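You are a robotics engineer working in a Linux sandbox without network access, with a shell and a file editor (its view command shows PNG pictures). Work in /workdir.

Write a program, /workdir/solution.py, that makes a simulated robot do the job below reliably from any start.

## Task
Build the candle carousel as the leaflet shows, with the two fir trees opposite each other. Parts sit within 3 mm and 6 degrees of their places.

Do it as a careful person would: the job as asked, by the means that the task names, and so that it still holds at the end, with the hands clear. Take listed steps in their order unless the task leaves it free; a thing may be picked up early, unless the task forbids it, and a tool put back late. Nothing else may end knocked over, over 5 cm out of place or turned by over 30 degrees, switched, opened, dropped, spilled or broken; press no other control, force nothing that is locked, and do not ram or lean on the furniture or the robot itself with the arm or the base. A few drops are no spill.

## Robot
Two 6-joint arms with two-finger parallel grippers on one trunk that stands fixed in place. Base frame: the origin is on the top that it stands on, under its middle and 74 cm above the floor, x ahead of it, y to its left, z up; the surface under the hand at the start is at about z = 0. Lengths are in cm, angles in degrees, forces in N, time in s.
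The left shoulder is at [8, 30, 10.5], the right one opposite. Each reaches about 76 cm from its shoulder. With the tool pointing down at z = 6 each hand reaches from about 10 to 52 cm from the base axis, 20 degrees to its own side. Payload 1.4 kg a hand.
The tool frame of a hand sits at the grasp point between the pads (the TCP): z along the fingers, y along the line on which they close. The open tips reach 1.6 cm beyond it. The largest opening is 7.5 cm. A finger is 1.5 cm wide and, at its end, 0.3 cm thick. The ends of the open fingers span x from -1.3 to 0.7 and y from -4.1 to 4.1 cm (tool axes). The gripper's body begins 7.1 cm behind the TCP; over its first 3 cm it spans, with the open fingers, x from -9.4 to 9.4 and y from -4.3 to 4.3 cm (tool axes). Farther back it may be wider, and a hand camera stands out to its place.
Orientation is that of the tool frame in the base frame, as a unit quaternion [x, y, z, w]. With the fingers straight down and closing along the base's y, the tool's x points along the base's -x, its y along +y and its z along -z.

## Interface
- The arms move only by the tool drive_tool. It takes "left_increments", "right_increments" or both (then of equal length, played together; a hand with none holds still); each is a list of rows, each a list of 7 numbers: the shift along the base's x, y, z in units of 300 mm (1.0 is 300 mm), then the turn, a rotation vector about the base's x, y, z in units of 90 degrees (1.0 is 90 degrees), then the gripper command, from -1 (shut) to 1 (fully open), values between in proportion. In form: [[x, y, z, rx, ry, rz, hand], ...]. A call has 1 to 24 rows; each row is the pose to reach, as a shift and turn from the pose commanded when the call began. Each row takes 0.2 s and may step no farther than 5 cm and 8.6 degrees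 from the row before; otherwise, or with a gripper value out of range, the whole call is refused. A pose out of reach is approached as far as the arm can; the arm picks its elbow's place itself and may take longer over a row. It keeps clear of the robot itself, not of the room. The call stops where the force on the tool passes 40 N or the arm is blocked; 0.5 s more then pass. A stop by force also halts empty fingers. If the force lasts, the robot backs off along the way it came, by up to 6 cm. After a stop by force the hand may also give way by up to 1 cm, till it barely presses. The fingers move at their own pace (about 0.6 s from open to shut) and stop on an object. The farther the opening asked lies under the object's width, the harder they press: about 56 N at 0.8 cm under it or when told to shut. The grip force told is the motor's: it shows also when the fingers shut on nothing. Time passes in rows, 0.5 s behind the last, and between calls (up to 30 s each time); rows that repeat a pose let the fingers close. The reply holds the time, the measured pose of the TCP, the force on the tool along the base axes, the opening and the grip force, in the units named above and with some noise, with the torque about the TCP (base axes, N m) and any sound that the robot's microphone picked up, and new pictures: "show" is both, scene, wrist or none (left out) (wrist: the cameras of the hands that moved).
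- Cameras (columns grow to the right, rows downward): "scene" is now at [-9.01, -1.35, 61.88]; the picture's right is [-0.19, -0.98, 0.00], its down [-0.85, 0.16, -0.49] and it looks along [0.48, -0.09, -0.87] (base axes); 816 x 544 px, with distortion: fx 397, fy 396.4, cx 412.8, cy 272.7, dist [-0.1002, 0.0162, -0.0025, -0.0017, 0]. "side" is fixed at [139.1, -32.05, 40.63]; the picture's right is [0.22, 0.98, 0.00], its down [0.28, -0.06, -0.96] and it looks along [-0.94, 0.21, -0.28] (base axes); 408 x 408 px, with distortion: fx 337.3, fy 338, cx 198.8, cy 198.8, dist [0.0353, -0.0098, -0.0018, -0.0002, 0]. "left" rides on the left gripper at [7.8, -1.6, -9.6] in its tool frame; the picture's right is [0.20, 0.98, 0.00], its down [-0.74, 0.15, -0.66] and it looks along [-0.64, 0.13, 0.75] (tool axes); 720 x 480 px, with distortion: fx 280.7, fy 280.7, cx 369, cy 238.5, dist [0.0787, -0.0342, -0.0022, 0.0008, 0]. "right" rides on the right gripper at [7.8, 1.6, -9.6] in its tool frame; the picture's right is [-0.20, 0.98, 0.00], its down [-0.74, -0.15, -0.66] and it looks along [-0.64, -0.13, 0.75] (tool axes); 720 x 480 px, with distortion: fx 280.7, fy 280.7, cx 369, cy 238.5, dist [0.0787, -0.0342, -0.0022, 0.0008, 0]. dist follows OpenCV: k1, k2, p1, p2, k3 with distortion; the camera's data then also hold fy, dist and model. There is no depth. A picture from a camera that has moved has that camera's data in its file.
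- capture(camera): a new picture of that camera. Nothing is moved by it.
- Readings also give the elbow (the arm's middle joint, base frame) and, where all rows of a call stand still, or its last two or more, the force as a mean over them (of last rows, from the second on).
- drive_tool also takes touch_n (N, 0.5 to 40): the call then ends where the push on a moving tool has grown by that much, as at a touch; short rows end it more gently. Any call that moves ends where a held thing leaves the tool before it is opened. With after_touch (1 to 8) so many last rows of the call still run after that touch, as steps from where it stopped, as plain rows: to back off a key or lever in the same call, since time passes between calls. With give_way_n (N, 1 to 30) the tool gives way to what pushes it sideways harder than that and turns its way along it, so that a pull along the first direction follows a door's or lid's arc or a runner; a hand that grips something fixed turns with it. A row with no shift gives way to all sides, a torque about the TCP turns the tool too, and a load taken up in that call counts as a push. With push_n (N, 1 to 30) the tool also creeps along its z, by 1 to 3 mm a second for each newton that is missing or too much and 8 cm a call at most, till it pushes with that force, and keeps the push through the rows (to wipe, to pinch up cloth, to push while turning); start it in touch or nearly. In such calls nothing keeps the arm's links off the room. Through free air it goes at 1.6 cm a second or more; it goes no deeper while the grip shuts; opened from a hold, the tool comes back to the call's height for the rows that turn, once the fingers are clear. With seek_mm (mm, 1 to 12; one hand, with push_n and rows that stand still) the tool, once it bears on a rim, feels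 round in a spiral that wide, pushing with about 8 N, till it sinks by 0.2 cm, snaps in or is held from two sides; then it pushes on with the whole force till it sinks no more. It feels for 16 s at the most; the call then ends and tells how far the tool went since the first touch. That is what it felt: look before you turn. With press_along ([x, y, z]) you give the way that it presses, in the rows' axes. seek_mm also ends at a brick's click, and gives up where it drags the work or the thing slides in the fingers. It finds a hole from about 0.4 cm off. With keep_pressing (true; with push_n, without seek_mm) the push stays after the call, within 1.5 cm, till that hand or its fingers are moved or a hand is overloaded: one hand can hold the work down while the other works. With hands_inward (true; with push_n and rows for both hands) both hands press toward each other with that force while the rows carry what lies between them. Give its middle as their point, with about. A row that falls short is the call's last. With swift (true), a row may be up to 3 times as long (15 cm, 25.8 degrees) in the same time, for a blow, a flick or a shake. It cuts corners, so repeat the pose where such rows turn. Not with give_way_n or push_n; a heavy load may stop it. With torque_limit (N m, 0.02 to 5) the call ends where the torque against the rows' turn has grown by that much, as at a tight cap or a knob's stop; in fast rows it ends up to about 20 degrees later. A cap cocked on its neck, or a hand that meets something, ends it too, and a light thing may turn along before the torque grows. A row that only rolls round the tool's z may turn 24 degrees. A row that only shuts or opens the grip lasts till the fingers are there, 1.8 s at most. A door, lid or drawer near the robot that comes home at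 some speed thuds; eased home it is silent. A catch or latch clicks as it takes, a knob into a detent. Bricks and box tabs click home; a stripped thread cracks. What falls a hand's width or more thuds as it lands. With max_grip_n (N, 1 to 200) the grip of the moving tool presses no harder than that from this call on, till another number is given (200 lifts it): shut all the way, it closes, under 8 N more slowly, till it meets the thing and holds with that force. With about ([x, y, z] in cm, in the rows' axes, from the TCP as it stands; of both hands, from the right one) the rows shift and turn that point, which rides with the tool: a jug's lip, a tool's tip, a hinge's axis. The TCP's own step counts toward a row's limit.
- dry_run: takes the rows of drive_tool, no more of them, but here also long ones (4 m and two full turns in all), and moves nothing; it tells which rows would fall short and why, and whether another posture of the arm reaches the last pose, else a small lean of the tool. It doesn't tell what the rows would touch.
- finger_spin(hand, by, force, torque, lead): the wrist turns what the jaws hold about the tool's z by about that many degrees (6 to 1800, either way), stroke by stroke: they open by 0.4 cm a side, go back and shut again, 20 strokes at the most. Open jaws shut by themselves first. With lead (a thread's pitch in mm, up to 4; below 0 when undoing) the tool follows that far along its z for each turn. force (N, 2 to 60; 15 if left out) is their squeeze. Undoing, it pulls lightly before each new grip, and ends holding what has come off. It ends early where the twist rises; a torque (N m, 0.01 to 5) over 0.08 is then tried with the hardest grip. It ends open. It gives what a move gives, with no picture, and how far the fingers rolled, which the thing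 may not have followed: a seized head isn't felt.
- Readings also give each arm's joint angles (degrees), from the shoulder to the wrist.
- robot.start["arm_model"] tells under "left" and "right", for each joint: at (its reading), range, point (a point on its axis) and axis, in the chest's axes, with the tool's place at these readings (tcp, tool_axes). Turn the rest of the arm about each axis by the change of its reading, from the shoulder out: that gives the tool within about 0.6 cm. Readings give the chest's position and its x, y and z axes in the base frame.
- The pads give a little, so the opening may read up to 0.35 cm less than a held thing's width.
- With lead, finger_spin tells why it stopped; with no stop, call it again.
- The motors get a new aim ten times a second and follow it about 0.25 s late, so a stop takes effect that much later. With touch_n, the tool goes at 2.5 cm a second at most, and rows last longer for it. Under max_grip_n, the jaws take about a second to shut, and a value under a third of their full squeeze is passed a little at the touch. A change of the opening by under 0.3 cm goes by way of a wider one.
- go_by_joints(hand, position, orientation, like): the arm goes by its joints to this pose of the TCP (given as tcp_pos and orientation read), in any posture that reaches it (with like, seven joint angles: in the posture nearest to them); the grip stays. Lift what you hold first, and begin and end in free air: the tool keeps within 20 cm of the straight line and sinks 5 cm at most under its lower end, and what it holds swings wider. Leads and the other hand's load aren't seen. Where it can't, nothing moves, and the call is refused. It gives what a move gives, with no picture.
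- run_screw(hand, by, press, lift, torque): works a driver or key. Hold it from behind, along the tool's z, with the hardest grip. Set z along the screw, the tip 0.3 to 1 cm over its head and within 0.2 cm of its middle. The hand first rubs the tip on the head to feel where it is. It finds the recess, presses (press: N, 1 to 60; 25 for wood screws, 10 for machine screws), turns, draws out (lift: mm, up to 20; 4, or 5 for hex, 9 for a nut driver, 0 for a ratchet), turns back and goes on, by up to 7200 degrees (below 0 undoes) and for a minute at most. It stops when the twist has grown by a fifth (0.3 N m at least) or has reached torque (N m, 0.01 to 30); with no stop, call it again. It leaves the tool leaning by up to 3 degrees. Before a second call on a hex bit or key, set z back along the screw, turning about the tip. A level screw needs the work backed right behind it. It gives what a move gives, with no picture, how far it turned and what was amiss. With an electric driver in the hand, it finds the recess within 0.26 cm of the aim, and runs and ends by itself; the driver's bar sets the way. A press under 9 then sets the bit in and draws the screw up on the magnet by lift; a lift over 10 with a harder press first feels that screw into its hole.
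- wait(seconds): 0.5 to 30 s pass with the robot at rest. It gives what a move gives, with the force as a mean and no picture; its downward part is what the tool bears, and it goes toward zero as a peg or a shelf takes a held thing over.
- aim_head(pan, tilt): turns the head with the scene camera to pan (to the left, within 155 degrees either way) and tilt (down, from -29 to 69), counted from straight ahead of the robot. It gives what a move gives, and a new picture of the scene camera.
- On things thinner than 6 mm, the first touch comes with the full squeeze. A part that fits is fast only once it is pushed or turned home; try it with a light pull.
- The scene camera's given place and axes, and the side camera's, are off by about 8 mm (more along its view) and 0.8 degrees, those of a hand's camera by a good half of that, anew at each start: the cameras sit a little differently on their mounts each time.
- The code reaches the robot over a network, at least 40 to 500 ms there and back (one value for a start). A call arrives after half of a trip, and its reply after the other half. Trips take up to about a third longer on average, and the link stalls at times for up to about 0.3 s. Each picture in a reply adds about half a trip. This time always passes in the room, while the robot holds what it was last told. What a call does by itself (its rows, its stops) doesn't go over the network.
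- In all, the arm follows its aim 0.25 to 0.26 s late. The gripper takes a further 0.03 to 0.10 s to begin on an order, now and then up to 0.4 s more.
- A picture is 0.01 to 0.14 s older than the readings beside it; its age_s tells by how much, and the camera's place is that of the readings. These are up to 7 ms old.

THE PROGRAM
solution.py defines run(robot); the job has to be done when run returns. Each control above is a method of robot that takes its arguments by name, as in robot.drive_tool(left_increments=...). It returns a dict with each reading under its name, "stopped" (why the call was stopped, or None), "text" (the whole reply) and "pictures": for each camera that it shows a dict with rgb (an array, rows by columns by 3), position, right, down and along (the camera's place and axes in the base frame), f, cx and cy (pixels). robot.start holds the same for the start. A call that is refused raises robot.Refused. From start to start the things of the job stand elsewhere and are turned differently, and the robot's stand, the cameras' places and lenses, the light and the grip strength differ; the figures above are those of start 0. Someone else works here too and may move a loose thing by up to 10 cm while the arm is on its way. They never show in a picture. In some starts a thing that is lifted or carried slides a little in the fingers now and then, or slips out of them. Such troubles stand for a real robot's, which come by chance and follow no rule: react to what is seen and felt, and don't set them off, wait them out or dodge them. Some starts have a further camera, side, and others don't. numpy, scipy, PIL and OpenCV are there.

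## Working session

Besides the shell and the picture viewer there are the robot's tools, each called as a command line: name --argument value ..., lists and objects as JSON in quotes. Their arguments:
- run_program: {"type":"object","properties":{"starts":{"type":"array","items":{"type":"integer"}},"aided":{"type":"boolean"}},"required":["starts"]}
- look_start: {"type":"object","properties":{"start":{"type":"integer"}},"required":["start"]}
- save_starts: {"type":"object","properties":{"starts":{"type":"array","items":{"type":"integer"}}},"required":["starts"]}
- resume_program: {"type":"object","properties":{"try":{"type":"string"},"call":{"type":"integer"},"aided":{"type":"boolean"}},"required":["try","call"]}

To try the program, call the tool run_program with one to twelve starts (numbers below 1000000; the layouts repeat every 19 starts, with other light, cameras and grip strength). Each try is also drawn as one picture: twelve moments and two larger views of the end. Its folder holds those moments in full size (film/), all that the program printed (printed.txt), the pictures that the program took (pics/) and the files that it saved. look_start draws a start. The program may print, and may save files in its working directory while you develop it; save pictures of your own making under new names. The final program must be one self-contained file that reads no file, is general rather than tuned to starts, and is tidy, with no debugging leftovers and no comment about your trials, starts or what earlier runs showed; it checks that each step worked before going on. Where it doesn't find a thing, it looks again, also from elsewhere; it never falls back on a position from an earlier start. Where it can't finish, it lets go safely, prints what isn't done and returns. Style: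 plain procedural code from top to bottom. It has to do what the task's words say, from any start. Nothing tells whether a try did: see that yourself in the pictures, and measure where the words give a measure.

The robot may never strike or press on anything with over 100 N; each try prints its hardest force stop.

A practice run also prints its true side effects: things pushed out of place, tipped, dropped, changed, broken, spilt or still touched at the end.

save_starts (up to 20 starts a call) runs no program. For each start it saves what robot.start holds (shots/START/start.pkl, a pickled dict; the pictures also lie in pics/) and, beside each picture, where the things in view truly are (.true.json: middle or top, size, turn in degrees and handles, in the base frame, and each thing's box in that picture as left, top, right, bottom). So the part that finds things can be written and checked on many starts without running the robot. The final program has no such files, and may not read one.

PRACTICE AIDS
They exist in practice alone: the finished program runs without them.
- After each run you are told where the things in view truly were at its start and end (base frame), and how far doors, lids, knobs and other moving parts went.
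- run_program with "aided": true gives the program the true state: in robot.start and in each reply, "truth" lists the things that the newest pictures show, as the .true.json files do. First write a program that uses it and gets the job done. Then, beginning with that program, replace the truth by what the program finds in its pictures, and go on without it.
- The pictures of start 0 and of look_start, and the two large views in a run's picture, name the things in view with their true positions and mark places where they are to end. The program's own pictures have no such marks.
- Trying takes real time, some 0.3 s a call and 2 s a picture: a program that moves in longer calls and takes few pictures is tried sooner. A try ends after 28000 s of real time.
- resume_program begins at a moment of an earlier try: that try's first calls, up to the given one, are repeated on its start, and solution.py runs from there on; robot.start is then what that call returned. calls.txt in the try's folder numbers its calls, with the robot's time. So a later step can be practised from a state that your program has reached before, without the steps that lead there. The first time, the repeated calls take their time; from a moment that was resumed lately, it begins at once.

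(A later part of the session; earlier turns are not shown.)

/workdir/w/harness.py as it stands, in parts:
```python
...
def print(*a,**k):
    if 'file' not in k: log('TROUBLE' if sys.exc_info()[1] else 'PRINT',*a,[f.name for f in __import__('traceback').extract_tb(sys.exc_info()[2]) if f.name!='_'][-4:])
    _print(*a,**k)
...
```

View /workdir/w/a.png

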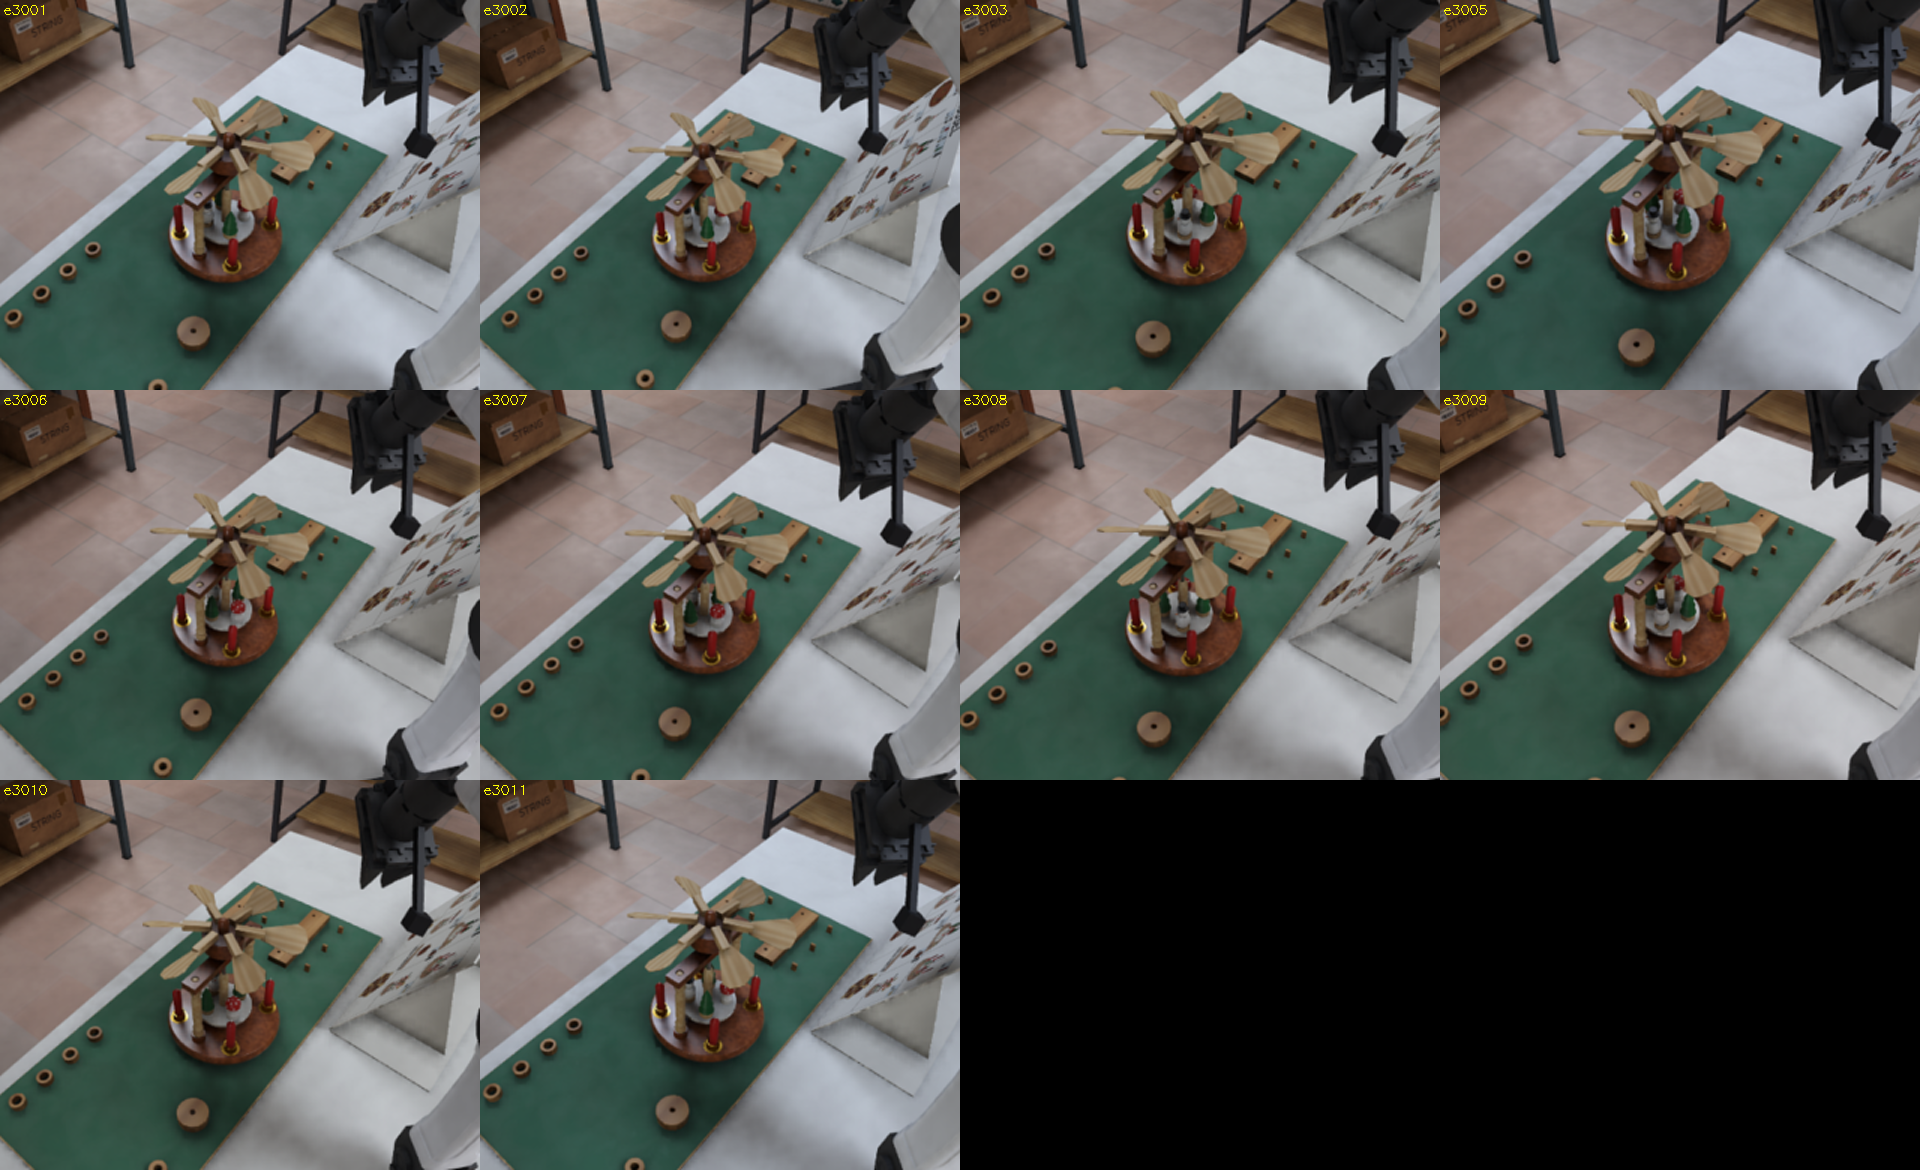

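```bash
cd /workdir && grep -n "^def survey" -A48 solution.py; grep -n "^def find_mat" -A50 solution.py; cat w/util.py | head -40; ls runs/032_start3003/pics | head -12; cat runs/032_start3000/calls.txt; cat runs/032_start3004/calls.txt
```

```text
1319:def survey(job):
1320-    """Raise the hands, then find the mat, the kit and the leaflet with the head and from several places of the hands."""
1321-    for arm in job.arms:
1322-        seen = find_camera(job, arm, job.robot.start)
1323-        slide(job, arm, arm.rest, step=2)
1324-        if not seen:
1325-            find_camera(job, arm)
1326-    views = [find_mat(job)]
1327-    find_kit(job, views)
1328-    note_homes(job)
1329-    for arm in job.arms:
1330-        turn = heading_to(arm, place(job.things[0])) - heading_to(arm, place(arm.hand))
1331-        views.append(snapshot(job, arm, swung_round(arm, arm.rest, turn), views))
1332-    complete, leaflet = find_kit(job, views), find_leaflet(job, views)
1333-    for arm in job.arms:
1334-        near = [place(t) for t in job.things[1:] if length(place(t) - arm.points[0]) < length(place(t) - other(job, arm).points[0])]
1335-        for spot, turns in ((np.median(near or [place(job.things[0])], axis=0), (0, 20, -20)), (place(job.things[1]), (25, -25, 0))):
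1336-            poses = [view_pose(arm, spot, turn, distance, height) for turn in turns for height in (15, 20, 25) for distance in (22, 16)]
1337-            for T in poses:
1338-                if room_at(arm, [T], hand_balls(arm, OPEN), obstacles(job, arm)) > 2.5:
1339-                    views.append(snapshot(job, arm, T, views))
1340-                    break
1341-    if not leaflet:
1342-        find_leaflet(job, views)
1343-    if not (complete or any(find_kit(job, [view]) for view in views[1:])):
1344-        raise Trouble("parts of the kit are not to be seen")
1345-    draw_map(job, views[0], views[1:])
1346-    job.mat_home = job.things[0].T
1347-    note_homes(job)
1348-
1349-
1350-# ---------------------------------------------------------------- things that have been moved
1351-
1352-def find_again(job, thing, views, reach):
1353-    """Seek a thing within reach of where it was. Tells whether it was found."""
1354-    known, sought = [t for t in job.things if not rides_on(t, thing)], ALONE[thing.name]
1355-    for view in views:
1356-        weigh_colours(view, known[1:])
1357-    places = grid_round(pose((*place(thing)[:2], MAT_TOP)), reach, reach, 0.6)
1358-    found = best_candidate(views, sought, candidates(views, sought, places[distance_to(known[0], places) < 3], known, 6))
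1359-    if found:
1360-        was, turn = world(thing), 0
1361-        if thing.name in ("base", "crossbar", "vane"):
1362-            turn = wrap(bearing(found[0].T[:, 0]) - bearing(was[:, 0]), PERIODS[thing.name])
1363-        if length(place(found[0]) - was[:3, 3]) > 0.9 or abs(turn) > 8:
1364-            attach(thing, None, about_z(bearing(was[:, 0]) + turn, place(found[0])))
1365-    return bool(found)
1366-
1367-
1223:def find_mat(job):
1224-    """Turn the head to the mat and fit both to its outline. Returns that view."""
1225-    for pan, tilt in ((0, 55), (40, 55), (-40, 55), (0, 35), (80, 55), (-80, 55)):
1226-        felt = felt_seen(aim_head(job, pan, tilt))
1227-        if felt is None:
1228-            continue
1229-        sight = (felt.min(0) + felt.max(0)) / 2 - place(job.head)
1230-        view = aim_head(job, bearing(sight), bearing([length(sight[:2]), -sight[2]]))
1231-        centre, size, angle = cv2.minAreaRect(felt_seen(view)[:, :2].astype(np.float32))
1232-        mat = node("mat", FORMS["mat"], None, about_z(angle + 90 * (size[1] > size[0]), (*centre, MAT_TOP)))
1233-        for shift in (1.5, 0.3):
1234-            edges = fit([view], [mat], [mat], [on_the_mat(mat, shift, shift), freedom(job.head, 0.8, 0.7)])
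1235-        if support(edges, mat)[0] > 0.48:
1236-            job.things = [mat]
1237-            return view
1238-    raise Trouble("the mat is not to be seen")
1239-
1240-
1241-def find_kit(job, views):
1242-    """Find what is still missing of the kit. Tells whether it is complete."""
1243-    mat = job.things[0]
1244-    places = grid_round(mat.T, *(mat.form.high[:2] - 0.8), 0.8)
1245-    for view in views:
1246-        weigh_colours(view, job.things[1:])
1247-    for sought, count in KIT:
1248-        missing = count - len(named(job, sought.things[0].name))
1249-        found = candidates(views, sought, places, job.things, 3 + 3 * missing) if missing else []
1250-        for _ in range(missing):
1251-            things = best_candidate(views, sought, found)
1252-            job.things += things
1253-            for thing in things:
1254-                attach(thing, None)
1255-                found = [c for c in found if length(middle(c.things[-1]) - middle(thing)) > 1.5]
1256-            for view in views:
1257-                blank_out(view, things)
1258-    return all(len(named(job, sought.things[0].name)) == count for sought, count in KIT)
1259-
1260-
1261-def find_leaflet(job, views):
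1262-    """The leaflet's board stands beside the mat and faces it; the arms have to keep clear of it."""
1263-    mat, sought = job.things[0], ALONE["leaflet"]
1264-    places = grid_round(mat.T, *(mat.form.high[:2] + 25), 1.0) * [1, 1, 0]
1265-    places = places[distance_to(mat, places) > 0.5]
1266-    to_mat = apply(mat.T, np.clip(apply(inverse(mat.T), places), mat.form.low, mat.form.high)) - places
1267-    for view in views:
1268-        weigh_print(view, job.things[1:])
1269-    rough = likely_poses(views, sought, places, bearing(to_mat.T)[:, None] + np.arange(-24, 25, 4), 8)
1270-    poses = np.array([likely_poses(views, sought, grid_round(T, 2.4, 2.4, 0.4), bearing(T[:, 0]) + np.arange(-5, 6), 1)[0] for T in rough])
1271-    merits = likeness(views, sought, poses) * len(views)
1272-    if merits.max() > 0.9:
1273-        job.fixtures.append(node("leaflet", FORMS["leaflet"], None, poses[merits.argmax()]))
import json,pickle,glob,os,time,sys
np.set_printoptions(suppress=True,linewidth=170,precision=2)
def loadpic(path):
    c=json.load(open(path[:-4]+'.json')); c['rgb']=cv2.imread(path)[:,:,::-1].copy(); return c
def draw(view,all_edges,path=None,sc=2,box=None,flip=False):
    a=cv2.resize((255*(np.clip(view.rgb[:,:,::-1],0,255)/255)**.8).astype(np.uint8),None,fx=sc,fy=sc,interpolation=cv2.INTER_CUBIC)
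    for e in all_edges:
        if e.view is not view or not len(e.owner): continue
        px=(project(view,edge_points(e))+.5)*sc-.5; f=getattr(e,'found',e.weight)/e.weight
        for p,w in zip(px,f): cv2.circle(a,tuple(np.rint(p*8).astype(int)),6,(0,255,255) if w>.4 else (255,0,255),-1,cv2.LINE_AA,3)
    if box: a=a[box[1]*sc:box[3]*sc,box[0]*sc:box[2]*sc]
    if flip: a=a[::-1,::-1]
    if path: cv2.imwrite(path,a)
    return a
def tile(ims,cols,path):
    H=max(a.shape[0] for a in ims);W=max(a.shape[1] for a in ims)
    o=np.zeros(((len(ims)+cols-1)//cols*H,cols*W,3),np.uint8)
    for i,a in enumerate(ims): o[i//cols*H:i//cols*H+a.shape[0],i%cols*W:i%cols*W+a.shape[1]]=a
    cv2.imwrite(path,o)
def true_layout():
    N=[];add=lambda n,x,y,z=.7,a=135:N.append(node(n,FORMS[n],None,about_z(a,(x,y,z))))
    add('mat',43.1,-7.75);add('base',41,-9.9);add('turntable',23.3,-2.8);add('stand',23.3,-2.8)
    add('tree',35.4,7.1);add('tree',31.5,11);add('snowman',27.6,14.8);add('toadstool',23.7,18.7)
    for x,y in[(40.7,12.4),(36.8,16.3),(32.9,20.2),(29,24)]: add('candle',x,y);add('candle_ring',x,y)
    for x,y in[(15.6,2.8),(11.3,7.1)]: add('pillar',x,y,.9);add('pillar_ring',x,y)
    add('crossbar',24.4,8.8);add('hub',59.04,-7.4)
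    for cx,cy in((70.75,-17.6),(60.52,-27.87)):
        for k in(-1,0,1): add('vane',cx+4.95*k,cy-4.95*k,1.1,-135)
        add('rack',cx,cy,.7,-135)
    return N
def dev_job(robot,start=None):
    start=start or robot.start
    job=Record(robot=robot,things=true_layout(),fixtures=[node('post',shape(lathe(BLACK,[(0,0),(6,0),(6,12),(3,12),(3,70),(0,70)])))],arms=[make_arm(start,s) for s in('left','right')])
    take_reading(job,start);return job
def named(job,n): return [t for t in job.things if t.name==n]
000_left.json
000_left.png
000_right.json
000_right.png
000_scene.json
000_scene.png
000_side.json
000_side.png
003_scene.json
003_scene.png
004_scene.json
004_scene.png
1 2.6 s drive_tool
2 5.2 s drive_tool
3 6.5 s aim_head
4 8.1 s aim_head
5 20.6 s drive_tool
6 20.9 s capture
7 21.4 s capture
8 24.6 s drive_tool
9 24.9 s capture
10 25.4 s capture
1 2.7 s drive_tool
2 5.6 s drive_tool
3 7.1 s aim_head
4 9.0 s aim_head
```

```bash
cd /workdir && grep -n "^def behind_balls" -B2 -A16 solution.py; grep -n "behind_balls" solution.py; grep -n "^def weigh_colours" -A28 solution.py;  grep -n "^def weigh_print" -A20 solution.py; grep -n "^def draw_map" -A26 solution.py; grep -ln behind_balls src/*.py
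```

```text
455-
456-
457:def behind_balls(balls, eye, rays, far):
458-    """Which of the rays meet one of the balls before they get that far."""
459-    centres = balls[:, :3] - eye
460-    along = rays @ centres.T
461-    return ((along > 0) & (along < far[:, None]) & ((centres ** 2).sum(1) - along ** 2 < balls[:, 3] ** 2)).any(1)
462-
463-
464-def in_picture(view, pixels, border=3):
465-    return ((pixels > border) & (pixels < np.array(view.rgb.shape[1::-1]) - 1 - border)).all(-1)
466-
467-
468-def colours_at(view, pixels):
469-    return cv2.remap(view.rgb, pixels.astype(np.float32), None, cv2.INTER_LINEAR, borderMode=cv2.BORDER_REPLICATE)
470-
471-
472-# ---------------------------------------------------------------- fitting shapes to edges
473-
457:def behind_balls(balls, eye, rays, far):
488:    rows = rows[(cast(things, eye, rays)[0] > far) & ~behind_balls(view.balls, eye, rays, far)]
687:    covered = np.isfinite(cast(things, eye, view.rays)[0]) | behind_balls(balls, eye, view.rays, np.full(len(view.rays), 999))
664:def weigh_colours(view, known):
665-    """For every material and pixel: how much more it looks like that than like mat or table. Pixels
666-    that show the robot or a known thing say nothing."""
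667-    fits = COLOUR_FIT[:, colour_code(view.rgb)]
668-    view.evidence = (1 + fits - fits[WHITE]) / 2 - fits[FELT]
669-    view.evidence[WHITE] += fits[WHITE] / 2
670-    view.evidence[FELT] = 1.5 * fits[FELT] - 0.5
671-    view.grid = np.mgrid[:fits.shape[1]:2, :fits.shape[2]:2]
672-    view.rays = rays_of(view, view.grid[::-1].reshape(2, -1).T)
673-    blank_out(view, known + view.hiders, view.balls)
674-
675-
676-def weigh_print(view, known):
677-    """The same for a printed sheet: ink is what is darker than white paper all round it."""
678-    weigh_colours(view, known)
679-    shown = view.evidence[FELT] != 0
680-    paper = cv2.morphologyEx(view.rgb, cv2.MORPH_CLOSE, np.ones((25, 25)))
681-    white, ink = COLOUR_FIT[WHITE, colour_code(paper)], np.clip(3 - 3 * view.rgb[..., 2] / (paper[..., 2] + 1), 0, 1)
682-    view.evidence[INK], view.evidence[WHITE], view.evidence[FELT] = 4 * white * ink * shown, (white * (1 - ink) - 1) * shown, 0
683-
684-
685-def blank_out(view, things, balls=np.zeros((0, 4))):
686-    eye = place(view.camera)
687-    covered = np.isfinite(cast(things, eye, view.rays)[0]) | behind_balls(balls, eye, view.rays, np.full(len(view.rays), 999))
688-    covered = cv2.resize(covered.reshape(view.grid.shape[1:]).astype(np.uint8), view.rgb.shape[1::-1], interpolation=cv2.INTER_NEAREST)
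689-    view.evidence[:, cv2.dilate(covered, np.ones((2, 2))) > 0] = 0
690-
691-
692-def template(sought, direction):
676:def weigh_print(view, known):
677-    """The same for a printed sheet: ink is what is darker than white paper all round it."""
678-    weigh_colours(view, known)
679-    shown = view.evidence[FELT] != 0
680-    paper = cv2.morphologyEx(view.rgb, cv2.MORPH_CLOSE, np.ones((25, 25)))
681-    white, ink = COLOUR_FIT[WHITE, colour_code(paper)], np.clip(3 - 3 * view.rgb[..., 2] / (paper[..., 2] + 1), 0, 1)
682-    view.evidence[INK], view.evidence[WHITE], view.evidence[FELT] = 4 * white * ink * shown, (white * (1 - ink) - 1) * shown, 0
683-
684-
685-def blank_out(view, things, balls=np.zeros((0, 4))):
686-    eye = place(view.camera)
687-    covered = np.isfinite(cast(things, eye, view.rays)[0]) | behind_balls(balls, eye, view.rays, np.full(len(view.rays), 999))
688-    covered = cv2.resize(covered.reshape(view.grid.shape[1:]).astype(np.uint8), view.rgb.shape[1::-1], interpolation=cv2.INTER_NEAREST)
689-    view.evidence[:, cv2.dilate(covered, np.ones((2, 2))) > 0] = 0
690-
691-
692-def template(sought, direction):
693-    """Points of a group as seen along a direction, and of the mat just beside it: points and their materials."""
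694-    if direction not in sought.templates:
695-        along, radius = unit(np.array(direction, float)), sought.size / 2 + 0.6
696-        across, steps = unit(np.cross(along, [0.01, 0.02, 1])), np.linspace(-radius, radius, 81)
1291:def draw_map(job, scene, shots):
1292-    """Fit all things and all views to each other, and learn the arms' errors anew from that."""
1293-    for name in ("turntable", "hub"):
1294-        find_turn(shots, named(job, name)[0], job.things)
1295-    for shift in (0.3, 0.1):
1296-        hands = [freedom(view.camera.parent, shift, 1.5 * shift) for view in shots]
1297-        things = [on_the_mat(thing, shift, 0.3 if thing.name == "mat" else 3) for thing in job.things]
1298-        fit([scene] + shots, job.things, job.things, things + hands + [freedom(job.head, shift, shift)])
1299-    for arm in job.arms:
1300-        arm.sightings = []
1301-    for view, free in zip(shots, hands):
1302-        learn_errors(view.arm, view.q, free.node.T, free)
1303-    take_reading(job, job.reply)
1304-
1305-
1306-def view_pose(arm, spot, turn, distance, height):
1307-    """The hand's pose whose camera sees the spot just clear of the fingers, from so far and so high."""
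1308-    heading = heading_to(arm, spot) + turn
1309-    T = tool_pose((0, 0, 0), heading, 66 - np.degrees(np.arctan2(height, distance)))
1310-    return pose(spot + about_z(heading)[:3, :3] @ [-distance, 0, height] - apply(T, arm.camera.T[:3, 3])) @ T
1311-
1312-
1313-def note_homes(job):
1314-    """Remember where on the mat each thing stood when it was first seen."""
1315-    for thing in job.things[1:]:
1316-        job.homes.setdefault(thing, inverse(job.things[0].T) @ thing.T)
1317-
src/c_vision.py
```

```bash
cd /workdir && python3 - <<'E'
p='src/c_vision.py';s=open(p).read()
old='''    centres = balls[:, :3] - eye
    along = rays @ centres.T
    return ((along > 0) & (along < far[:, None]) & ((centres ** 2).sum(1) - along ** 2 < balls[:, 3] ** 2)).any(1)
'''
new='''    centres, met = balls[:, :3] - eye, np.zeros(len(rays), bool)
    for first in range(0, len(rays), 1000):
        some = slice(first, first + 1000)
        along = rays[some] @ centres.T
        met[some] = ((along > 0) & (along < far[some, None]) & ((centres ** 2).sum(1) - along ** 2 < balls[:, 3] ** 2)).any(1)
    return met
'''
assert s.count(old)==1
open(p,'w').write(s.replace(old,new))
E
cat src/*.py > solution.py; cat w/src_032/*.py > /tmp/old.py; diff /tmp/old.py solution.py
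cat > /tmp/eq.py <<'E'
import numpy as np
A={};B={}
exec(open('/tmp/old.py').read(),A);exec(open('/workdir/solution.py').read(),B)
r=np.random.default_rng(0)
for n in (0,1,999,1000,1001,5432):
  for m in (0,1,200):
    balls=np.c_[r.normal(0,20,(m,3)),r.uniform(1,4,m)];rays=r.normal(size=(n,3));rays/=np.linalg.norm(rays,axis=1)[:,None];far=r.uniform(5,60,n)
    a,b=(X['behind_balls'](balls,np.ones(3),rays,far) for X in(A,B));assert a.shape==b.shape and a.dtype==b.dtype and (a==b).all()
print('identical')
E
python3 /tmp/eq.py; sed -i 's/^note_homes(job)$/raise SystemExit/' /tmp/m2.py; time python3 /tmp/m2.py solution.py
```

```text
459,461c459,464
<     centres = balls[:, :3] - eye
<     along = rays @ centres.T
<     return ((along > 0) & (along < far[:, None]) & ((centres ** 2).sum(1) - along ** 2 < balls[:, 3] ** 2)).any(1)
---
>     centres, met = balls[:, :3] - eye, np.zeros(len(rays), bool)
>     for first in range(0, len(rays), 1000):
>         some = slice(first, first + 1000)
>         along = rays[some] @ centres.T
>         met[some] = ((along > 0) & (along < far[some, None]) & ((centres ** 2).sum(1) - along ** 2 < balls[:, 3] ** 2)).any(1)
>     return met
identical
import (95, 97)
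  peak view_of 97 107
  peak felt_seen 107 131
mat (130, 131)
  peak weigh_colours 131 174
  peak likeness 190 198
  peak find_kit 131 198
False (198, 198)
  peak weigh_colours 198 219
True (219, 219)
real	0m9.223s
user	0m11.568s
sys	0m0.124s
```

run_program --starts '[3012,3013,3014,3015,3016,3017,3018,3019,3020,3023]' --aided false

```text
start 3012: the program ran to its end; ended at 1366 s after 860 calls; force stops 0; side effects: none; picture: runs/033_start3012/film.png
truly, at the start (base frame, cm): carousel base middle [41.0, -9.9, 2.8], turned 135.0 degrees; carousel turntable middle [23.3, -2.8, 9.3], turned 135.0 degrees; wooden fir tree middle [35.4, 7.1, 3.5], turned 135.0 degrees; wooden snowman middle [27.6, 14.8, 3.4], turned 135.0 degrees; wooden fir tree middle [31.5, 11.0, 3.5], turned 135.0 degrees; wooden toadstool middle [23.7, 18.7, 2.8], turned 135.0 degrees; red candle middle [40.7, 12.4, 4.2], turned 135.0 degrees; red candle middle [36.8, 16.3, 4.2], turned 135.0 degrees; red candle middle [32.9, 20.2, 4.2], turned 135.0 degrees; red candle middle [29.0, 24.0, 4.2], turned 135.0 degrees; carousel pillar middle [15.6, 2.8, 7.9], turned 135.0 degrees; carousel pillar middle [11.3, 7.1, 7.9], turned 135.0 degrees; carousel crossbar middle [24.4, 8.8, 1.3], turned 135.0 degrees; carousel hub middle [59.0, -7.4, 3.2], turned 135.0 degrees; carousel vane middle [72.5, -25.8, 2.5], turned -135.0 degrees; carousel vane middle [67.5, -20.9, 2.5], turned -135.0 degrees
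truly, at the end (base frame, cm): carousel base middle [40.7, -9.9, 2.8], turned 135.0 degrees; carousel turntable middle [40.8, -9.9, 11.7], turned 77.0 degrees; wooden fir tree middle [43.3, -8.2, 8.4], turned -43.0 degrees; wooden snowman middle [39.0, -7.2, 8.3], turned 159.0 degrees; wooden fir tree middle [38.1, -11.5, 8.4], turned 120.0 degrees; wooden toadstool middle [42.4, -12.5, 7.7], turned 173.0 degrees; red candle middle [40.7, -17.5, 6.6], turned 101.0 degrees; red candle middle [33.1, -9.9, 6.6], turned 108.0 degrees; red candle middle [48.3, -9.9, 6.6], turned 40.0 degrees; red candle middle [40.7, -2.3, 6.6], turned 96.0 degrees; carousel pillar middle [45.5, -14.7, 10.3], turned 93.0 degrees; carousel pillar middle [35.9, -5.1, 10.3], turned 161.0 degrees; carousel crossbar middle [40.7, -9.9, 16.6], turned 135.0 degrees; carousel hub middle [40.8, -9.8, 21.0], turned 131.0 degrees; carousel vane middle [38.6, -16.2, 21.4], turned -109.0 degrees; carousel vane middle [34.2, -11.1, 21.4], turned -169.0 degrees
The carousel is built.

start 3013: the program ran to its end; ended at 615 s after 335 calls; force stops 0; side effects: none; picture: runs/033_start3013/film.png
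truly, at the start (base frame, cm): carousel base middle [41.0, -9.9, 2.8], turned 135.0 degrees; carousel turntable middle [23.3, -2.8, 9.3], turned 135.0 degrees; wooden fir tree middle [35.4, 7.1, 3.5], turned 135.0 degrees; wooden snowman middle [27.6, 14.8, 3.4], turned 135.0 degrees; wooden fir tree middle [31.5, 11.0, 3.5], turned 135.0 degrees; wooden toadstool middle [23.7, 18.7, 2.8], turned 135.0 degrees; red candle middle [40.7, 12.4, 4.2], turned 135.0 degrees; red candle middle [36.8, 16.3, 4.2], turned 135.0 degrees; red candle middle [32.9, 20.2, 4.2], turned 135.0 degrees; red candle middle [29.0, 24.0, 4.2], turned 135.0 degrees; carousel pillar middle [15.6, 2.8, 7.9], turned 135.0 degrees; carousel pillar middle [11.3, 7.1, 7.9], turned 135.0 degrees; carousel crossbar middle [24.4, 8.8, 1.3], turned 135.0 degrees; carousel hub middle [59.0, -7.4, 3.2], turned 135.0 degrees; carousel vane middle [72.5, -25.8, 2.5], turned -135.0 degrees; carousel vane middle [67.5, -20.9, 2.5], turned -135.0 degrees
truly, at the end (base frame, cm): carousel base middle [41.0, -9.9, 2.8], turned 135.0 degrees; carousel turntable middle [40.9, -10.2, 11.6], turned -106.0 degrees; wooden fir tree middle [33.7, 5.4, 1.5], turned 103.0 degrees; wooden snowman middle [38.3, -11.6, 8.2], turned 102.0 degrees; wooden fir tree middle [42.5, -12.8, 8.3], turned -115.0 degrees; wooden toadstool middle [43.7, -8.6, 7.8], turned -33.0 degrees; red candle middle [40.7, 12.4, 4.2], turned 135.0 degrees; red candle middle [36.8, 16.3, 4.2], turned 135.0 degrees; red candle middle [32.9, 20.2, 4.2], turned 135.0 degrees; red candle middle [29.0, 24.0, 4.2], turned 135.0 degrees; carousel pillar middle [15.6, 2.8, 7.9], turned 135.0 degrees; carousel pillar middle [11.3, 7.1, 7.9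], turned 135.0 degrees; carousel crossbar middle [24.4, 8.8, 1.3], turned 135.0 degrees; carousel hub middle [59.1, -7.4, 3.2], turned 135.0 degrees; carousel vane middle [72.5, -25.8, 2.5], turned -136.0 degrees; carousel vane middle [67.5, -20.8, 2.5], turned -136.0 degrees
Trying again: the left arm was stopped: stopped in row 8 (left hand): the held thing left the tool; the commanded pose is now the measured one
Trying again: the right arm was stopped: stopped in row 8 (right hand): the held thing left the tool; the commanded pose is now the measured one
Trying again: the tree is not to be seen
Trying again: the tree is not to be seen
Not finished: no tree could be set in
Not set in: tree, candle, candle, candle, candle, pillar, pillar, crossbar, hub, vane, vane, vane, vane, vane, vane

start 3014: the program ran to its end; ended at 1569 s after 951 calls; force stops 0; side effects: none; picture: runs/033_start3014/film.png
truly, at the start (base frame, cm): carousel base middle [41.0, -9.9, 2.8], turned 135.0 degrees; carousel turntable middle [23.3, -2.8, 9.3], turned 135.0 degrees; wooden fir tree middle [35.4, 7.1, 3.5], turned 135.0 degrees; wooden snowman middle [27.6, 14.8, 3.4], turned 135.0 degrees; wooden fir tree middle [31.5, 11.0, 3.5], turned 135.0 degrees; wooden toadstool middle [23.7, 18.7, 2.8], turned 135.0 degrees; red candle middle [40.7, 12.4, 4.2], turned 135.0 degrees; red candle middle [36.8, 16.3, 4.2], turned 135.0 degrees; red candle middle [32.9, 20.2, 4.2], turned 135.0 degrees; red candle middle [29.0, 24.0, 4.2], turned 135.0 degrees; carousel pillar middle [15.6, 2.8, 7.9], turned 135.0 degrees; carousel pillar middle [11.3, 7.1, 7.9], turned 135.0 degrees; carousel crossbar middle [24.4, 8.8, 1.3], turned 135.0 degrees; carousel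 hub middle [59.0, -7.4, 3.2], turned 135.0 degrees; carousel vane middle [72.5, -25.8, 2.5], turned -135.0 degrees; carousel vane middle [67.5, -20.9, 2.5], turned -135.0 degrees
truly, at the end (base frame, cm): carousel base middle [39.8, -10.1, 2.8], turned 134.0 degrees; carousel turntable middle [39.8, -10.1, 11.7], turned 55.0 degrees; wooden fir tree middle [40.3, -13.2, 8.4], turned -154.0 degrees; wooden snowman middle [42.8, -9.6, 8.2], turned -98.0 degrees; wooden fir tree middle [39.2, -7.1, 8.4], turned 104.0 degrees; wooden toadstool middle [36.7, -10.6, 7.7], turned 112.0 degrees; red candle middle [39.7, -17.7, 6.6], turned 99.0 degrees; red candle middle [32.2, -10.0, 6.6], turned 102.0 degrees; red candle middle [39.9, -2.5, 6.6], turned 111.0 degrees; red candle middle [47.4, -10.3, 6.6], turned 93.0 degrees; carousel pillar middle [44.5, -15.0, 10.3], turned 92.0 degrees; carousel pillar middle [35.1, -5.3, 10.3], turned 161.0 degrees; carousel crossbar middle [39.8, -10.2, 16.6], turned 134.0 degrees; carousel hub middle [39.9, -10.2, 21.0], turned -172.0 degrees; carousel vane middle [37.3, -16.5, 21.4], turned -112.0 degrees; carousel vane middle [33.2, -11.1, 21.4], turned -172.0 degrees
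The carousel is built.

start 3015: the program ran to its end; ended at 1771 s after 920 calls; force stops 0; side effects: none; picture: runs/033_start3015/film.png
truly, at the start (base frame, cm): carousel base middle [41.0, -9.9, 2.8], turned 135.0 degrees; carousel turntable middle [23.3, -2.8, 9.3], turned 135.0 degrees; wooden fir tree middle [35.4, 7.1, 3.5], turned 135.0 degrees; wooden snowman middle [27.6, 14.8, 3.4], turned 135.0 degrees; wooden fir tree middle [31.5, 11.0, 3.5], turned 135.0 degrees; wooden toadstool middle [23.7, 18.7, 2.8], turned 135.0 degrees; red candle middle [40.7, 12.4, 4.2], turned 135.0 degrees; red candle middle [36.8, 16.3, 4.2], turned 135.0 degrees; red candle middle [32.9, 20.2, 4.2], turned 135.0 degrees; red candle middle [29.0, 24.0, 4.2], turned 135.0 degrees; carousel pillar middle [15.6, 2.8, 7.9], turned 135.0 degrees; carousel pillar middle [11.3, 7.1, 7.9], turned 135.0 degrees; carousel crossbar middle [24.4, 8.8, 1.3], turned 135.0 degrees; carousel hub middle [59.0, -7.4, 3.2], turned 135.0 degrees; carousel vane middle [72.5, -25.8, 2.5], turned -135.0 degrees; carousel vane middle [67.5, -20.9, 2.5], turned -135.0 degrees
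truly, at the end (base frame, cm): carousel base middle [40.6, -9.8, 2.8], turned 134.0 degrees; carousel turntable middle [40.7, -9.8, 11.7], turned 65.0 degrees; wooden fir tree middle [41.7, -12.7, 8.4], turned 179.0 degrees; wooden snowman middle [43.6, -8.8, 8.2], turned -93.0 degrees; wooden fir tree middle [39.6, -6.9, 8.4], turned 90.0 degrees; wooden toadstool middle [37.7, -10.9, 7.7], turned 117.0 degrees; red candle middle [40.5, -17.4, 6.6], turned 99.0 degrees; red candle middle [33.0, -9.7, 6.6], turned 105.0 degrees; red candle middle [40.7, -2.2, 6.6], turned 112.0 degrees; red candle middle [48.2, -10.0, 6.6], turned 32.0 degrees; carousel pillar middle [45.4, -14.7, 10.3], turned 92.0 degrees; carousel pillar middle [35.9, -4.9, 10.3], turned 164.0 degrees; carousel crossbar middle [40.7, -9.8, 16.6], turned 134.0 degrees; carousel hub middle [40.8, -9.9, 21.0], turned -167.0 degrees; carousel vane middle [38.8, -16.3, 21.4], turned -107.0 degrees; carousel vane middle [34.2, -11.4, 21.4], turned -167.0 degrees
The carousel is built.

start 3016: the program ran to its end; ended at 1679 s after 896 calls; force stops 0; side effects: none; picture: runs/033_start3016/film.png
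truly, at the start (base frame, cm): carousel base middle [41.0, -9.9, 2.8], turned 135.0 degrees; carousel turntable middle [23.3, -2.8, 9.3], turned 135.0 degrees; wooden fir tree middle [35.4, 7.1, 3.5], turned 135.0 degrees; wooden snowman middle [27.6, 14.8, 3.4], turned 135.0 degrees; wooden fir tree middle [31.5, 11.0, 3.5], turned 135.0 degrees; wooden toadstool middle [23.7, 18.7, 2.8], turned 135.0 degrees; red candle middle [40.7, 12.4, 4.2], turned 135.0 degrees; red candle middle [36.8, 16.3, 4.2], turned 135.0 degrees; red candle middle [32.9, 20.2, 4.2], turned 135.0 degrees; red candle middle [29.0, 24.0, 4.2], turned 135.0 degrees; carousel pillar middle [15.6, 2.8, 7.9], turned 135.0 degrees; carousel pillar middle [11.3, 7.1, 7.9], turned 135.0 degrees; carousel crossbar middle [24.4, 8.8, 1.3], turned 135.0 degrees; carousel hub middle [59.0, -7.4, 3.2], turned 135.0 degrees; carousel vane middle [72.5, -25.8, 2.5], turned -135.0 degrees; carousel vane middle [67.5, -20.9, 2.5], turned -135.0 degrees
truly, at the end (base frame, cm): carousel base middle [40.6, -9.7, 2.8], turned 135.0 degrees; carousel turntable middle [40.6, -9.7, 11.7], turned 167.0 degrees; wooden fir tree middle [38.9, -7.0, 8.4], turned 13.0 degrees; wooden snowman middle [38.0, -11.4, 8.3], turned -112.0 degrees; wooden fir tree middle [42.2, -12.3, 8.4], turned -150.0 degrees; wooden toadstool middle [43.3, -8.0, 7.7], turned -96.0 degrees; red candle middle [40.6, -17.3, 6.6], turned 103.0 degrees; red candle middle [33.0, -9.6, 6.6], turned 105.0 degrees; red candle middle [40.6, -2.1, 6.6], turned 112.0 degrees; red candle middle [48.2, -9.8, 6.6], turned 12.0 degrees; carousel pillar middle [45.4, -14.5, 10.3], turned 107.0 degrees; carousel pillar middle [35.8, -4.9, 10.3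], turned 160.0 degrees; carousel crossbar middle [40.6, -9.7, 16.6], turned 134.0 degrees; carousel hub middle [40.7, -9.6, 21.0], turned 131.0 degrees; carousel vane middle [38.5, -16.0, 21.4], turned -109.0 degrees; carousel vane middle [34.0, -10.9, 21.4], turned -169.0 degrees
The carousel is built.

start 3017: the program ran to its end; ended at 1938 s after 941 calls; force stops 0; side effects: none; picture: runs/033_start3017/film.png
truly, at the start (base frame, cm): carousel base middle [41.0, -9.9, 2.8], turned 135.0 degrees; carousel turntable middle [23.3, -2.8, 9.3], turned 135.0 degrees; wooden fir tree middle [35.4, 7.1, 3.5], turned 135.0 degrees; wooden snowman middle [27.6, 14.8, 3.4], turned 135.0 degrees; wooden fir tree middle [31.5, 11.0, 3.5], turned 135.0 degrees; wooden toadstool middle [23.7, 18.7, 2.8], turned 135.0 degrees; red candle middle [40.7, 12.4, 4.2], turned 135.0 degrees; red candle middle [36.8, 16.3, 4.2], turned 135.0 degrees; red candle middle [32.9, 20.2, 4.2], turned 135.0 degrees; red candle middle [29.0, 24.0, 4.2], turned 135.0 degrees; carousel pillar middle [15.6, 2.8, 7.9], turned 135.0 degrees; carousel pillar middle [11.3, 7.1, 7.9], turned 135.0 degrees; carousel crossbar middle [24.4, 8.8, 1.3], turned 135.0 degrees; carousel hub middle [59.0, -7.4, 3.2], turned 135.0 degrees; carousel vane middle [72.5, -25.8, 2.5], turned -135.0 degrees; carousel vane middle [67.5, -20.9, 2.5], turned -135.0 degrees
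truly, at the end (base frame, cm): carousel base middle [40.4, -9.8, 2.8], turned 134.0 degrees; carousel turntable middle [40.5, -9.8, 11.7], turned 76.0 degrees; wooden fir tree middle [43.1, -8.2, 8.4], turned -43.0 degrees; wooden snowman middle [38.9, -7.1, 8.3], turned 158.0 degrees; wooden fir tree middle [37.8, -11.3, 8.4], turned 119.0 degrees; wooden toadstool middle [42.0, -12.5, 7.7], turned 170.0 degrees; red candle middle [40.3, -17.4, 6.6], turned 103.0 degrees; red candle middle [32.8, -9.6, 6.6], turned 104.0 degrees; red candle middle [48.0, -10.0, 6.6], turned 38.0 degrees; red candle middle [40.6, -2.2, 6.6], turned 94.0 degrees; carousel pillar middle [45.1, -14.7, 10.3], turned 94.0 degrees; carousel pillar middle [35.7, -4.9, 10.3], turned 161.0 degrees; carousel crossbar middle [40.4, -9.8, 16.6], turned 134.0 degrees; carousel hub middle [40.6, -9.8, 21.0], turned 134.0 degrees; carousel vane middle [38.7, -16.3, 21.4], turned -106.0 degrees; carousel vane middle [34.0, -11.4, 21.4], turned -166.0 degrees
The carousel is built.

start 3018: the program ran to its end; ended at 1566 s after 963 calls; force stops 0; side effects: none; picture: runs/033_start3018/film.png
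truly, at the start (base frame, cm): carousel base middle [41.0, -9.9, 2.8], turned 135.0 degrees; carousel turntable middle [23.3, -2.8, 9.3], turned 135.0 degrees; wooden fir tree middle [35.4, 7.1, 3.5], turned 135.0 degrees; wooden snowman middle [27.6, 14.8, 3.4], turned 135.0 degrees; wooden fir tree middle [31.5, 11.0, 3.5], turned 135.0 degrees; wooden toadstool middle [23.7, 18.7, 2.8], turned 135.0 degrees; red candle middle [40.7, 12.4, 4.2], turned 135.0 degrees; red candle middle [36.8, 16.3, 4.2], turned 135.0 degrees; red candle middle [32.9, 20.2, 4.2], turned 135.0 degrees; red candle middle [29.0, 24.0, 4.2], turned 135.0 degrees; carousel pillar middle [15.6, 2.8, 7.9], turned 135.0 degrees; carousel pillar middle [11.3, 7.1, 7.9], turned 135.0 degrees; carousel crossbar middle [24.4, 8.8, 1.3], turned 135.0 degrees; carousel hub middle [59.0, -7.4, 3.2], turned 135.0 degrees; carousel vane middle [72.5, -25.8, 2.5], turned -135.0 degrees; carousel vane middle [67.5, -20.9, 2.5], turned -135.0 degrees
truly, at the end (base frame, cm): carousel base middle [40.8, -9.8, 2.8], turned 134.0 degrees; carousel turntable middle [40.9, -9.8, 11.7], turned 62.0 degrees; wooden fir tree middle [41.8, -12.8, 8.4], turned 179.0 degrees; wooden snowman middle [43.8, -8.9, 8.2], turned -91.0 degrees; wooden fir tree middle [40.0, -6.8, 8.4], turned 87.0 degrees; wooden toadstool middle [37.9, -10.7, 7.7], turned 118.0 degrees; red candle middle [40.7, -17.4, 6.6], turned 103.0 degrees; red candle middle [33.2, -9.7, 6.6], turned 103.0 degrees; red candle middle [40.9, -2.2, 6.6], turned 111.0 degrees; red candle middle [48.4, -10.0, 6.6], turned 30.0 degrees; carousel pillar middle [45.6, -14.7, 10.3], turned 95.0 degrees; carousel pillar middle [36.1, -5.0, 10.3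], turned 160.0 degrees; carousel crossbar middle [40.9, -9.8, 16.6], turned 134.0 degrees; carousel hub middle [41.1, -9.9, 21.0], turned -169.0 degrees; carousel vane middle [38.8, -16.3, 21.4], turned -109.0 degrees; carousel vane middle [34.4, -11.2, 21.5], turned -169.0 degrees
Trying again: the left arm was stopped: out of reach
The carousel is built.

start 3019: the program ran to its end; ended at 1790 s after 938 calls; force stops 0; side effects: none; picture: runs/033_start3019/film.png
truly, at the start (base frame, cm): carousel base middle [41.0, -9.9, 2.8], turned 135.0 degrees; carousel turntable middle [23.3, -2.8, 9.3], turned 135.0 degrees; wooden fir tree middle [35.4, 7.1, 3.5], turned 135.0 degrees; wooden snowman middle [27.6, 14.8, 3.4], turned 135.0 degrees; wooden fir tree middle [31.5, 11.0, 3.5], turned 135.0 degrees; wooden toadstool middle [23.7, 18.7, 2.8], turned 135.0 degrees; red candle middle [40.7, 12.4, 4.2], turned 135.0 degrees; red candle middle [36.8, 16.3, 4.2], turned 135.0 degrees; red candle middle [32.9, 20.2, 4.2], turned 135.0 degrees; red candle middle [29.0, 24.0, 4.2], turned 135.0 degrees; carousel pillar middle [15.6, 2.8, 7.9], turned 135.0 degrees; carousel pillar middle [11.3, 7.1, 7.9], turned 135.0 degrees; carousel crossbar middle [24.4, 8.8, 1.3], turned 135.0 degrees; carousel hub middle [59.0, -7.4, 3.2], turned 135.0 degrees; carousel vane middle [72.5, -25.8, 2.5], turned -135.0 degrees; carousel vane middle [67.5, -20.9, 2.5], turned -135.0 degrees
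truly, at the end (base frame, cm): carousel base middle [40.4, -9.9, 2.8], turned 133.0 degrees; carousel turntable middle [40.4, -9.9, 11.7], turned -7.0 degrees; wooden fir tree middle [37.9, -11.8, 8.4], turned 109.0 degrees; wooden snowman middle [42.3, -12.3, 8.3], turned -161.0 degrees; wooden fir tree middle [42.8, -7.9, 8.4], turned 20.0 degrees; wooden toadstool middle [38.4, -7.4, 7.7], turned 48.0 degrees; red candle middle [40.2, -17.4, 6.6], turned 101.0 degrees; red candle middle [32.8, -9.6, 6.6], turned 103.0 degrees; red candle middle [40.6, -2.2, 6.6], turned 111.0 degrees; red candle middle [48.0, -10.1, 6.6], turned 91.0 degrees; carousel pillar middle [45.1, -14.8, 10.3], turned 92.0 degrees; carousel pillar middle [35.7, -4.9, 10.3], turned 161.0 degrees; carousel crossbar middle [40.4, -9.9, 16.6], turned 133.0 degrees; carousel hub middle [40.4, -9.8, 21.0], turned -167.0 degrees; carousel vane middle [38.3, -16.3, 21.4], turned -107.0 degrees; carousel vane middle [33.7, -11.3, 21.4], turned -167.0 degrees
The carousel is built.

start 3020: the program ran to its end; ended at 1387 s after 767 calls; force stops 0; side effects: none; picture: runs/033_start3020/film.png
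truly, at the start (base frame, cm): carousel base middle [41.0, -9.9, 2.8], turned 135.0 degrees; carousel turntable middle [23.3, -2.8, 9.3], turned 135.0 degrees; wooden fir tree middle [35.4, 7.1, 3.5], turned 135.0 degrees; wooden snowman middle [27.6, 14.8, 3.4], turned 135.0 degrees; wooden fir tree middle [31.5, 11.0, 3.5], turned 135.0 degrees; wooden toadstool middle [23.7, 18.7, 2.8], turned 135.0 degrees; red candle middle [40.7, 12.4, 4.2], turned 135.0 degrees; red candle middle [36.8, 16.3, 4.2], turned 135.0 degrees; red candle middle [32.9, 20.2, 4.2], turned 135.0 degrees; red candle middle [29.0, 24.0, 4.2], turned 135.0 degrees; carousel pillar middle [15.6, 2.8, 7.9], turned 135.0 degrees; carousel pillar middle [11.3, 7.1, 7.9], turned 135.0 degrees; carousel crossbar middle [24.4, 8.8, 1.3], turned 135.0 degrees; carousel hub middle [59.0, -7.4, 3.2], turned 135.0 degrees; carousel vane middle [72.5, -25.8, 2.5], turned -135.0 degrees; carousel vane middle [67.5, -20.9, 2.5], turned -135.0 degrees
truly, at the end (base frame, cm): carousel base middle [41.1, -9.9, 2.8], turned 135.0 degrees; carousel turntable middle [41.1, -9.9, 11.7], turned -104.0 degrees; wooden fir tree middle [39.4, -7.2, 8.4], turned 47.0 degrees; wooden snowman middle [38.4, -11.5, 8.3], turned 101.0 degrees; wooden fir tree middle [42.7, -12.6, 8.4], turned -92.0 degrees; wooden toadstool middle [43.7, -8.3, 7.7], turned -50.0 degrees; red candle middle [41.1, -17.5, 6.6], turned 104.0 degrees; red candle middle [33.5, -9.9, 6.6], turned 105.0 degrees; red candle middle [41.1, -2.3, 6.6], turned 113.0 degrees; red candle middle [48.7, -9.9, 6.6], turned 34.0 degrees; carousel pillar middle [45.9, -14.7, 10.3], turned 95.0 degrees; carousel pillar middle [36.3, -5.1, 10.3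], turned 162.0 degrees; carousel crossbar middle [24.7, 8.7, 1.3], turned 134.0 degrees; carousel hub middle [59.1, -7.4, 3.2], turned 135.0 degrees; carousel vane middle [72.4, -25.7, 2.5], turned -137.0 degrees; carousel vane middle [67.4, -20.8, 2.5], turned -137.0 degrees
Trying again: the crossbar does not go in
Trying again: the crossbar does not go in
Trying again: no room to carry the crossbar
Trying again: no room to carry the crossbar
Trying again: no room to carry the crossbar
Trying again: no room to carry the crossbar
Trying again: no room to carry the crossbar
Trying again: no room to carry the crossbar
Not finished: no crossbar could be set in
Not set in: crossbar, hub, vane, vane, vane, vane, vane, vane

start 3023: the program ran to its end; ended at 1690 s after 1025 calls; force stops 0; side effects: none; picture: runs/033_start3023/film.png
truly, at the start (base frame, cm): carousel base middle [41.0, -9.9, 2.8], turned 135.0 degrees; carousel turntable middle [23.3, -2.8, 9.3], turned 135.0 degrees; wooden fir tree middle [35.4, 7.1, 3.5], turned 135.0 degrees; wooden snowman middle [27.6, 14.8, 3.4], turned 135.0 degrees; wooden fir tree middle [31.5, 11.0, 3.5], turned 135.0 degrees; wooden toadstool middle [23.7, 18.7, 2.8], turned 135.0 degrees; red candle middle [40.7, 12.4, 4.2], turned 135.0 degrees; red candle middle [36.8, 16.3, 4.2], turned 135.0 degrees; red candle middle [32.9, 20.2, 4.2], turned 135.0 degrees; red candle middle [29.0, 24.0, 4.2], turned 135.0 degrees; carousel pillar middle [15.6, 2.8, 7.9], turned 135.0 degrees; carousel pillar middle [11.3, 7.1, 7.9], turned 135.0 degrees; carousel crossbar middle [24.4, 8.8, 1.3], turned 135.0 degrees; carousel hub middle [59.0, -7.4, 3.2], turned 135.0 degrees; carousel vane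 middle [72.5, -25.8, 2.5], turned -135.0 degrees; carousel vane middle [67.5, -20.9, 2.5], turned -135.0 degrees
truly, at the end (base frame, cm): carousel base middle [40.7, -10.1, 2.8], turned 134.0 degrees; carousel turntable middle [40.8, -10.1, 11.7], turned 80.0 degrees; wooden fir tree middle [43.3, -8.3, 8.4], turned -40.0 degrees; wooden snowman middle [38.9, -7.6, 8.3], turned 160.0 degrees; wooden fir tree middle [38.2, -11.9, 8.4], turned 124.0 degrees; wooden toadstool middle [42.5, -12.6, 7.7], turned 175.0 degrees; red candle middle [40.6, -17.7, 6.6], turned 104.0 degrees; red candle middle [33.1, -9.9, 6.6], turned 102.0 degrees; red candle middle [40.9, -2.5, 6.6], turned 110.0 degrees; red candle middle [48.3, -10.3, 6.6], turned 30.0 degrees; carousel pillar middle [45.4, -15.0, 10.3], turned 95.0 degrees; carousel pillar middle [36.0, -5.2, 10.3], turned 161.0 degrees; carousel crossbar middle [40.7, -10.2, 16.6], turned 134.0 degrees; carousel hub middle [40.9, -10.2, 21.0], turned -168.0 degrees; carousel vane middle [38.8, -16.7, 21.4], turned -108.0 degrees; carousel vane middle [34.2, -11.7, 21.4], turned -168.0 degrees
Trying again: the crossbar does not go in
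The carousel is built.
```

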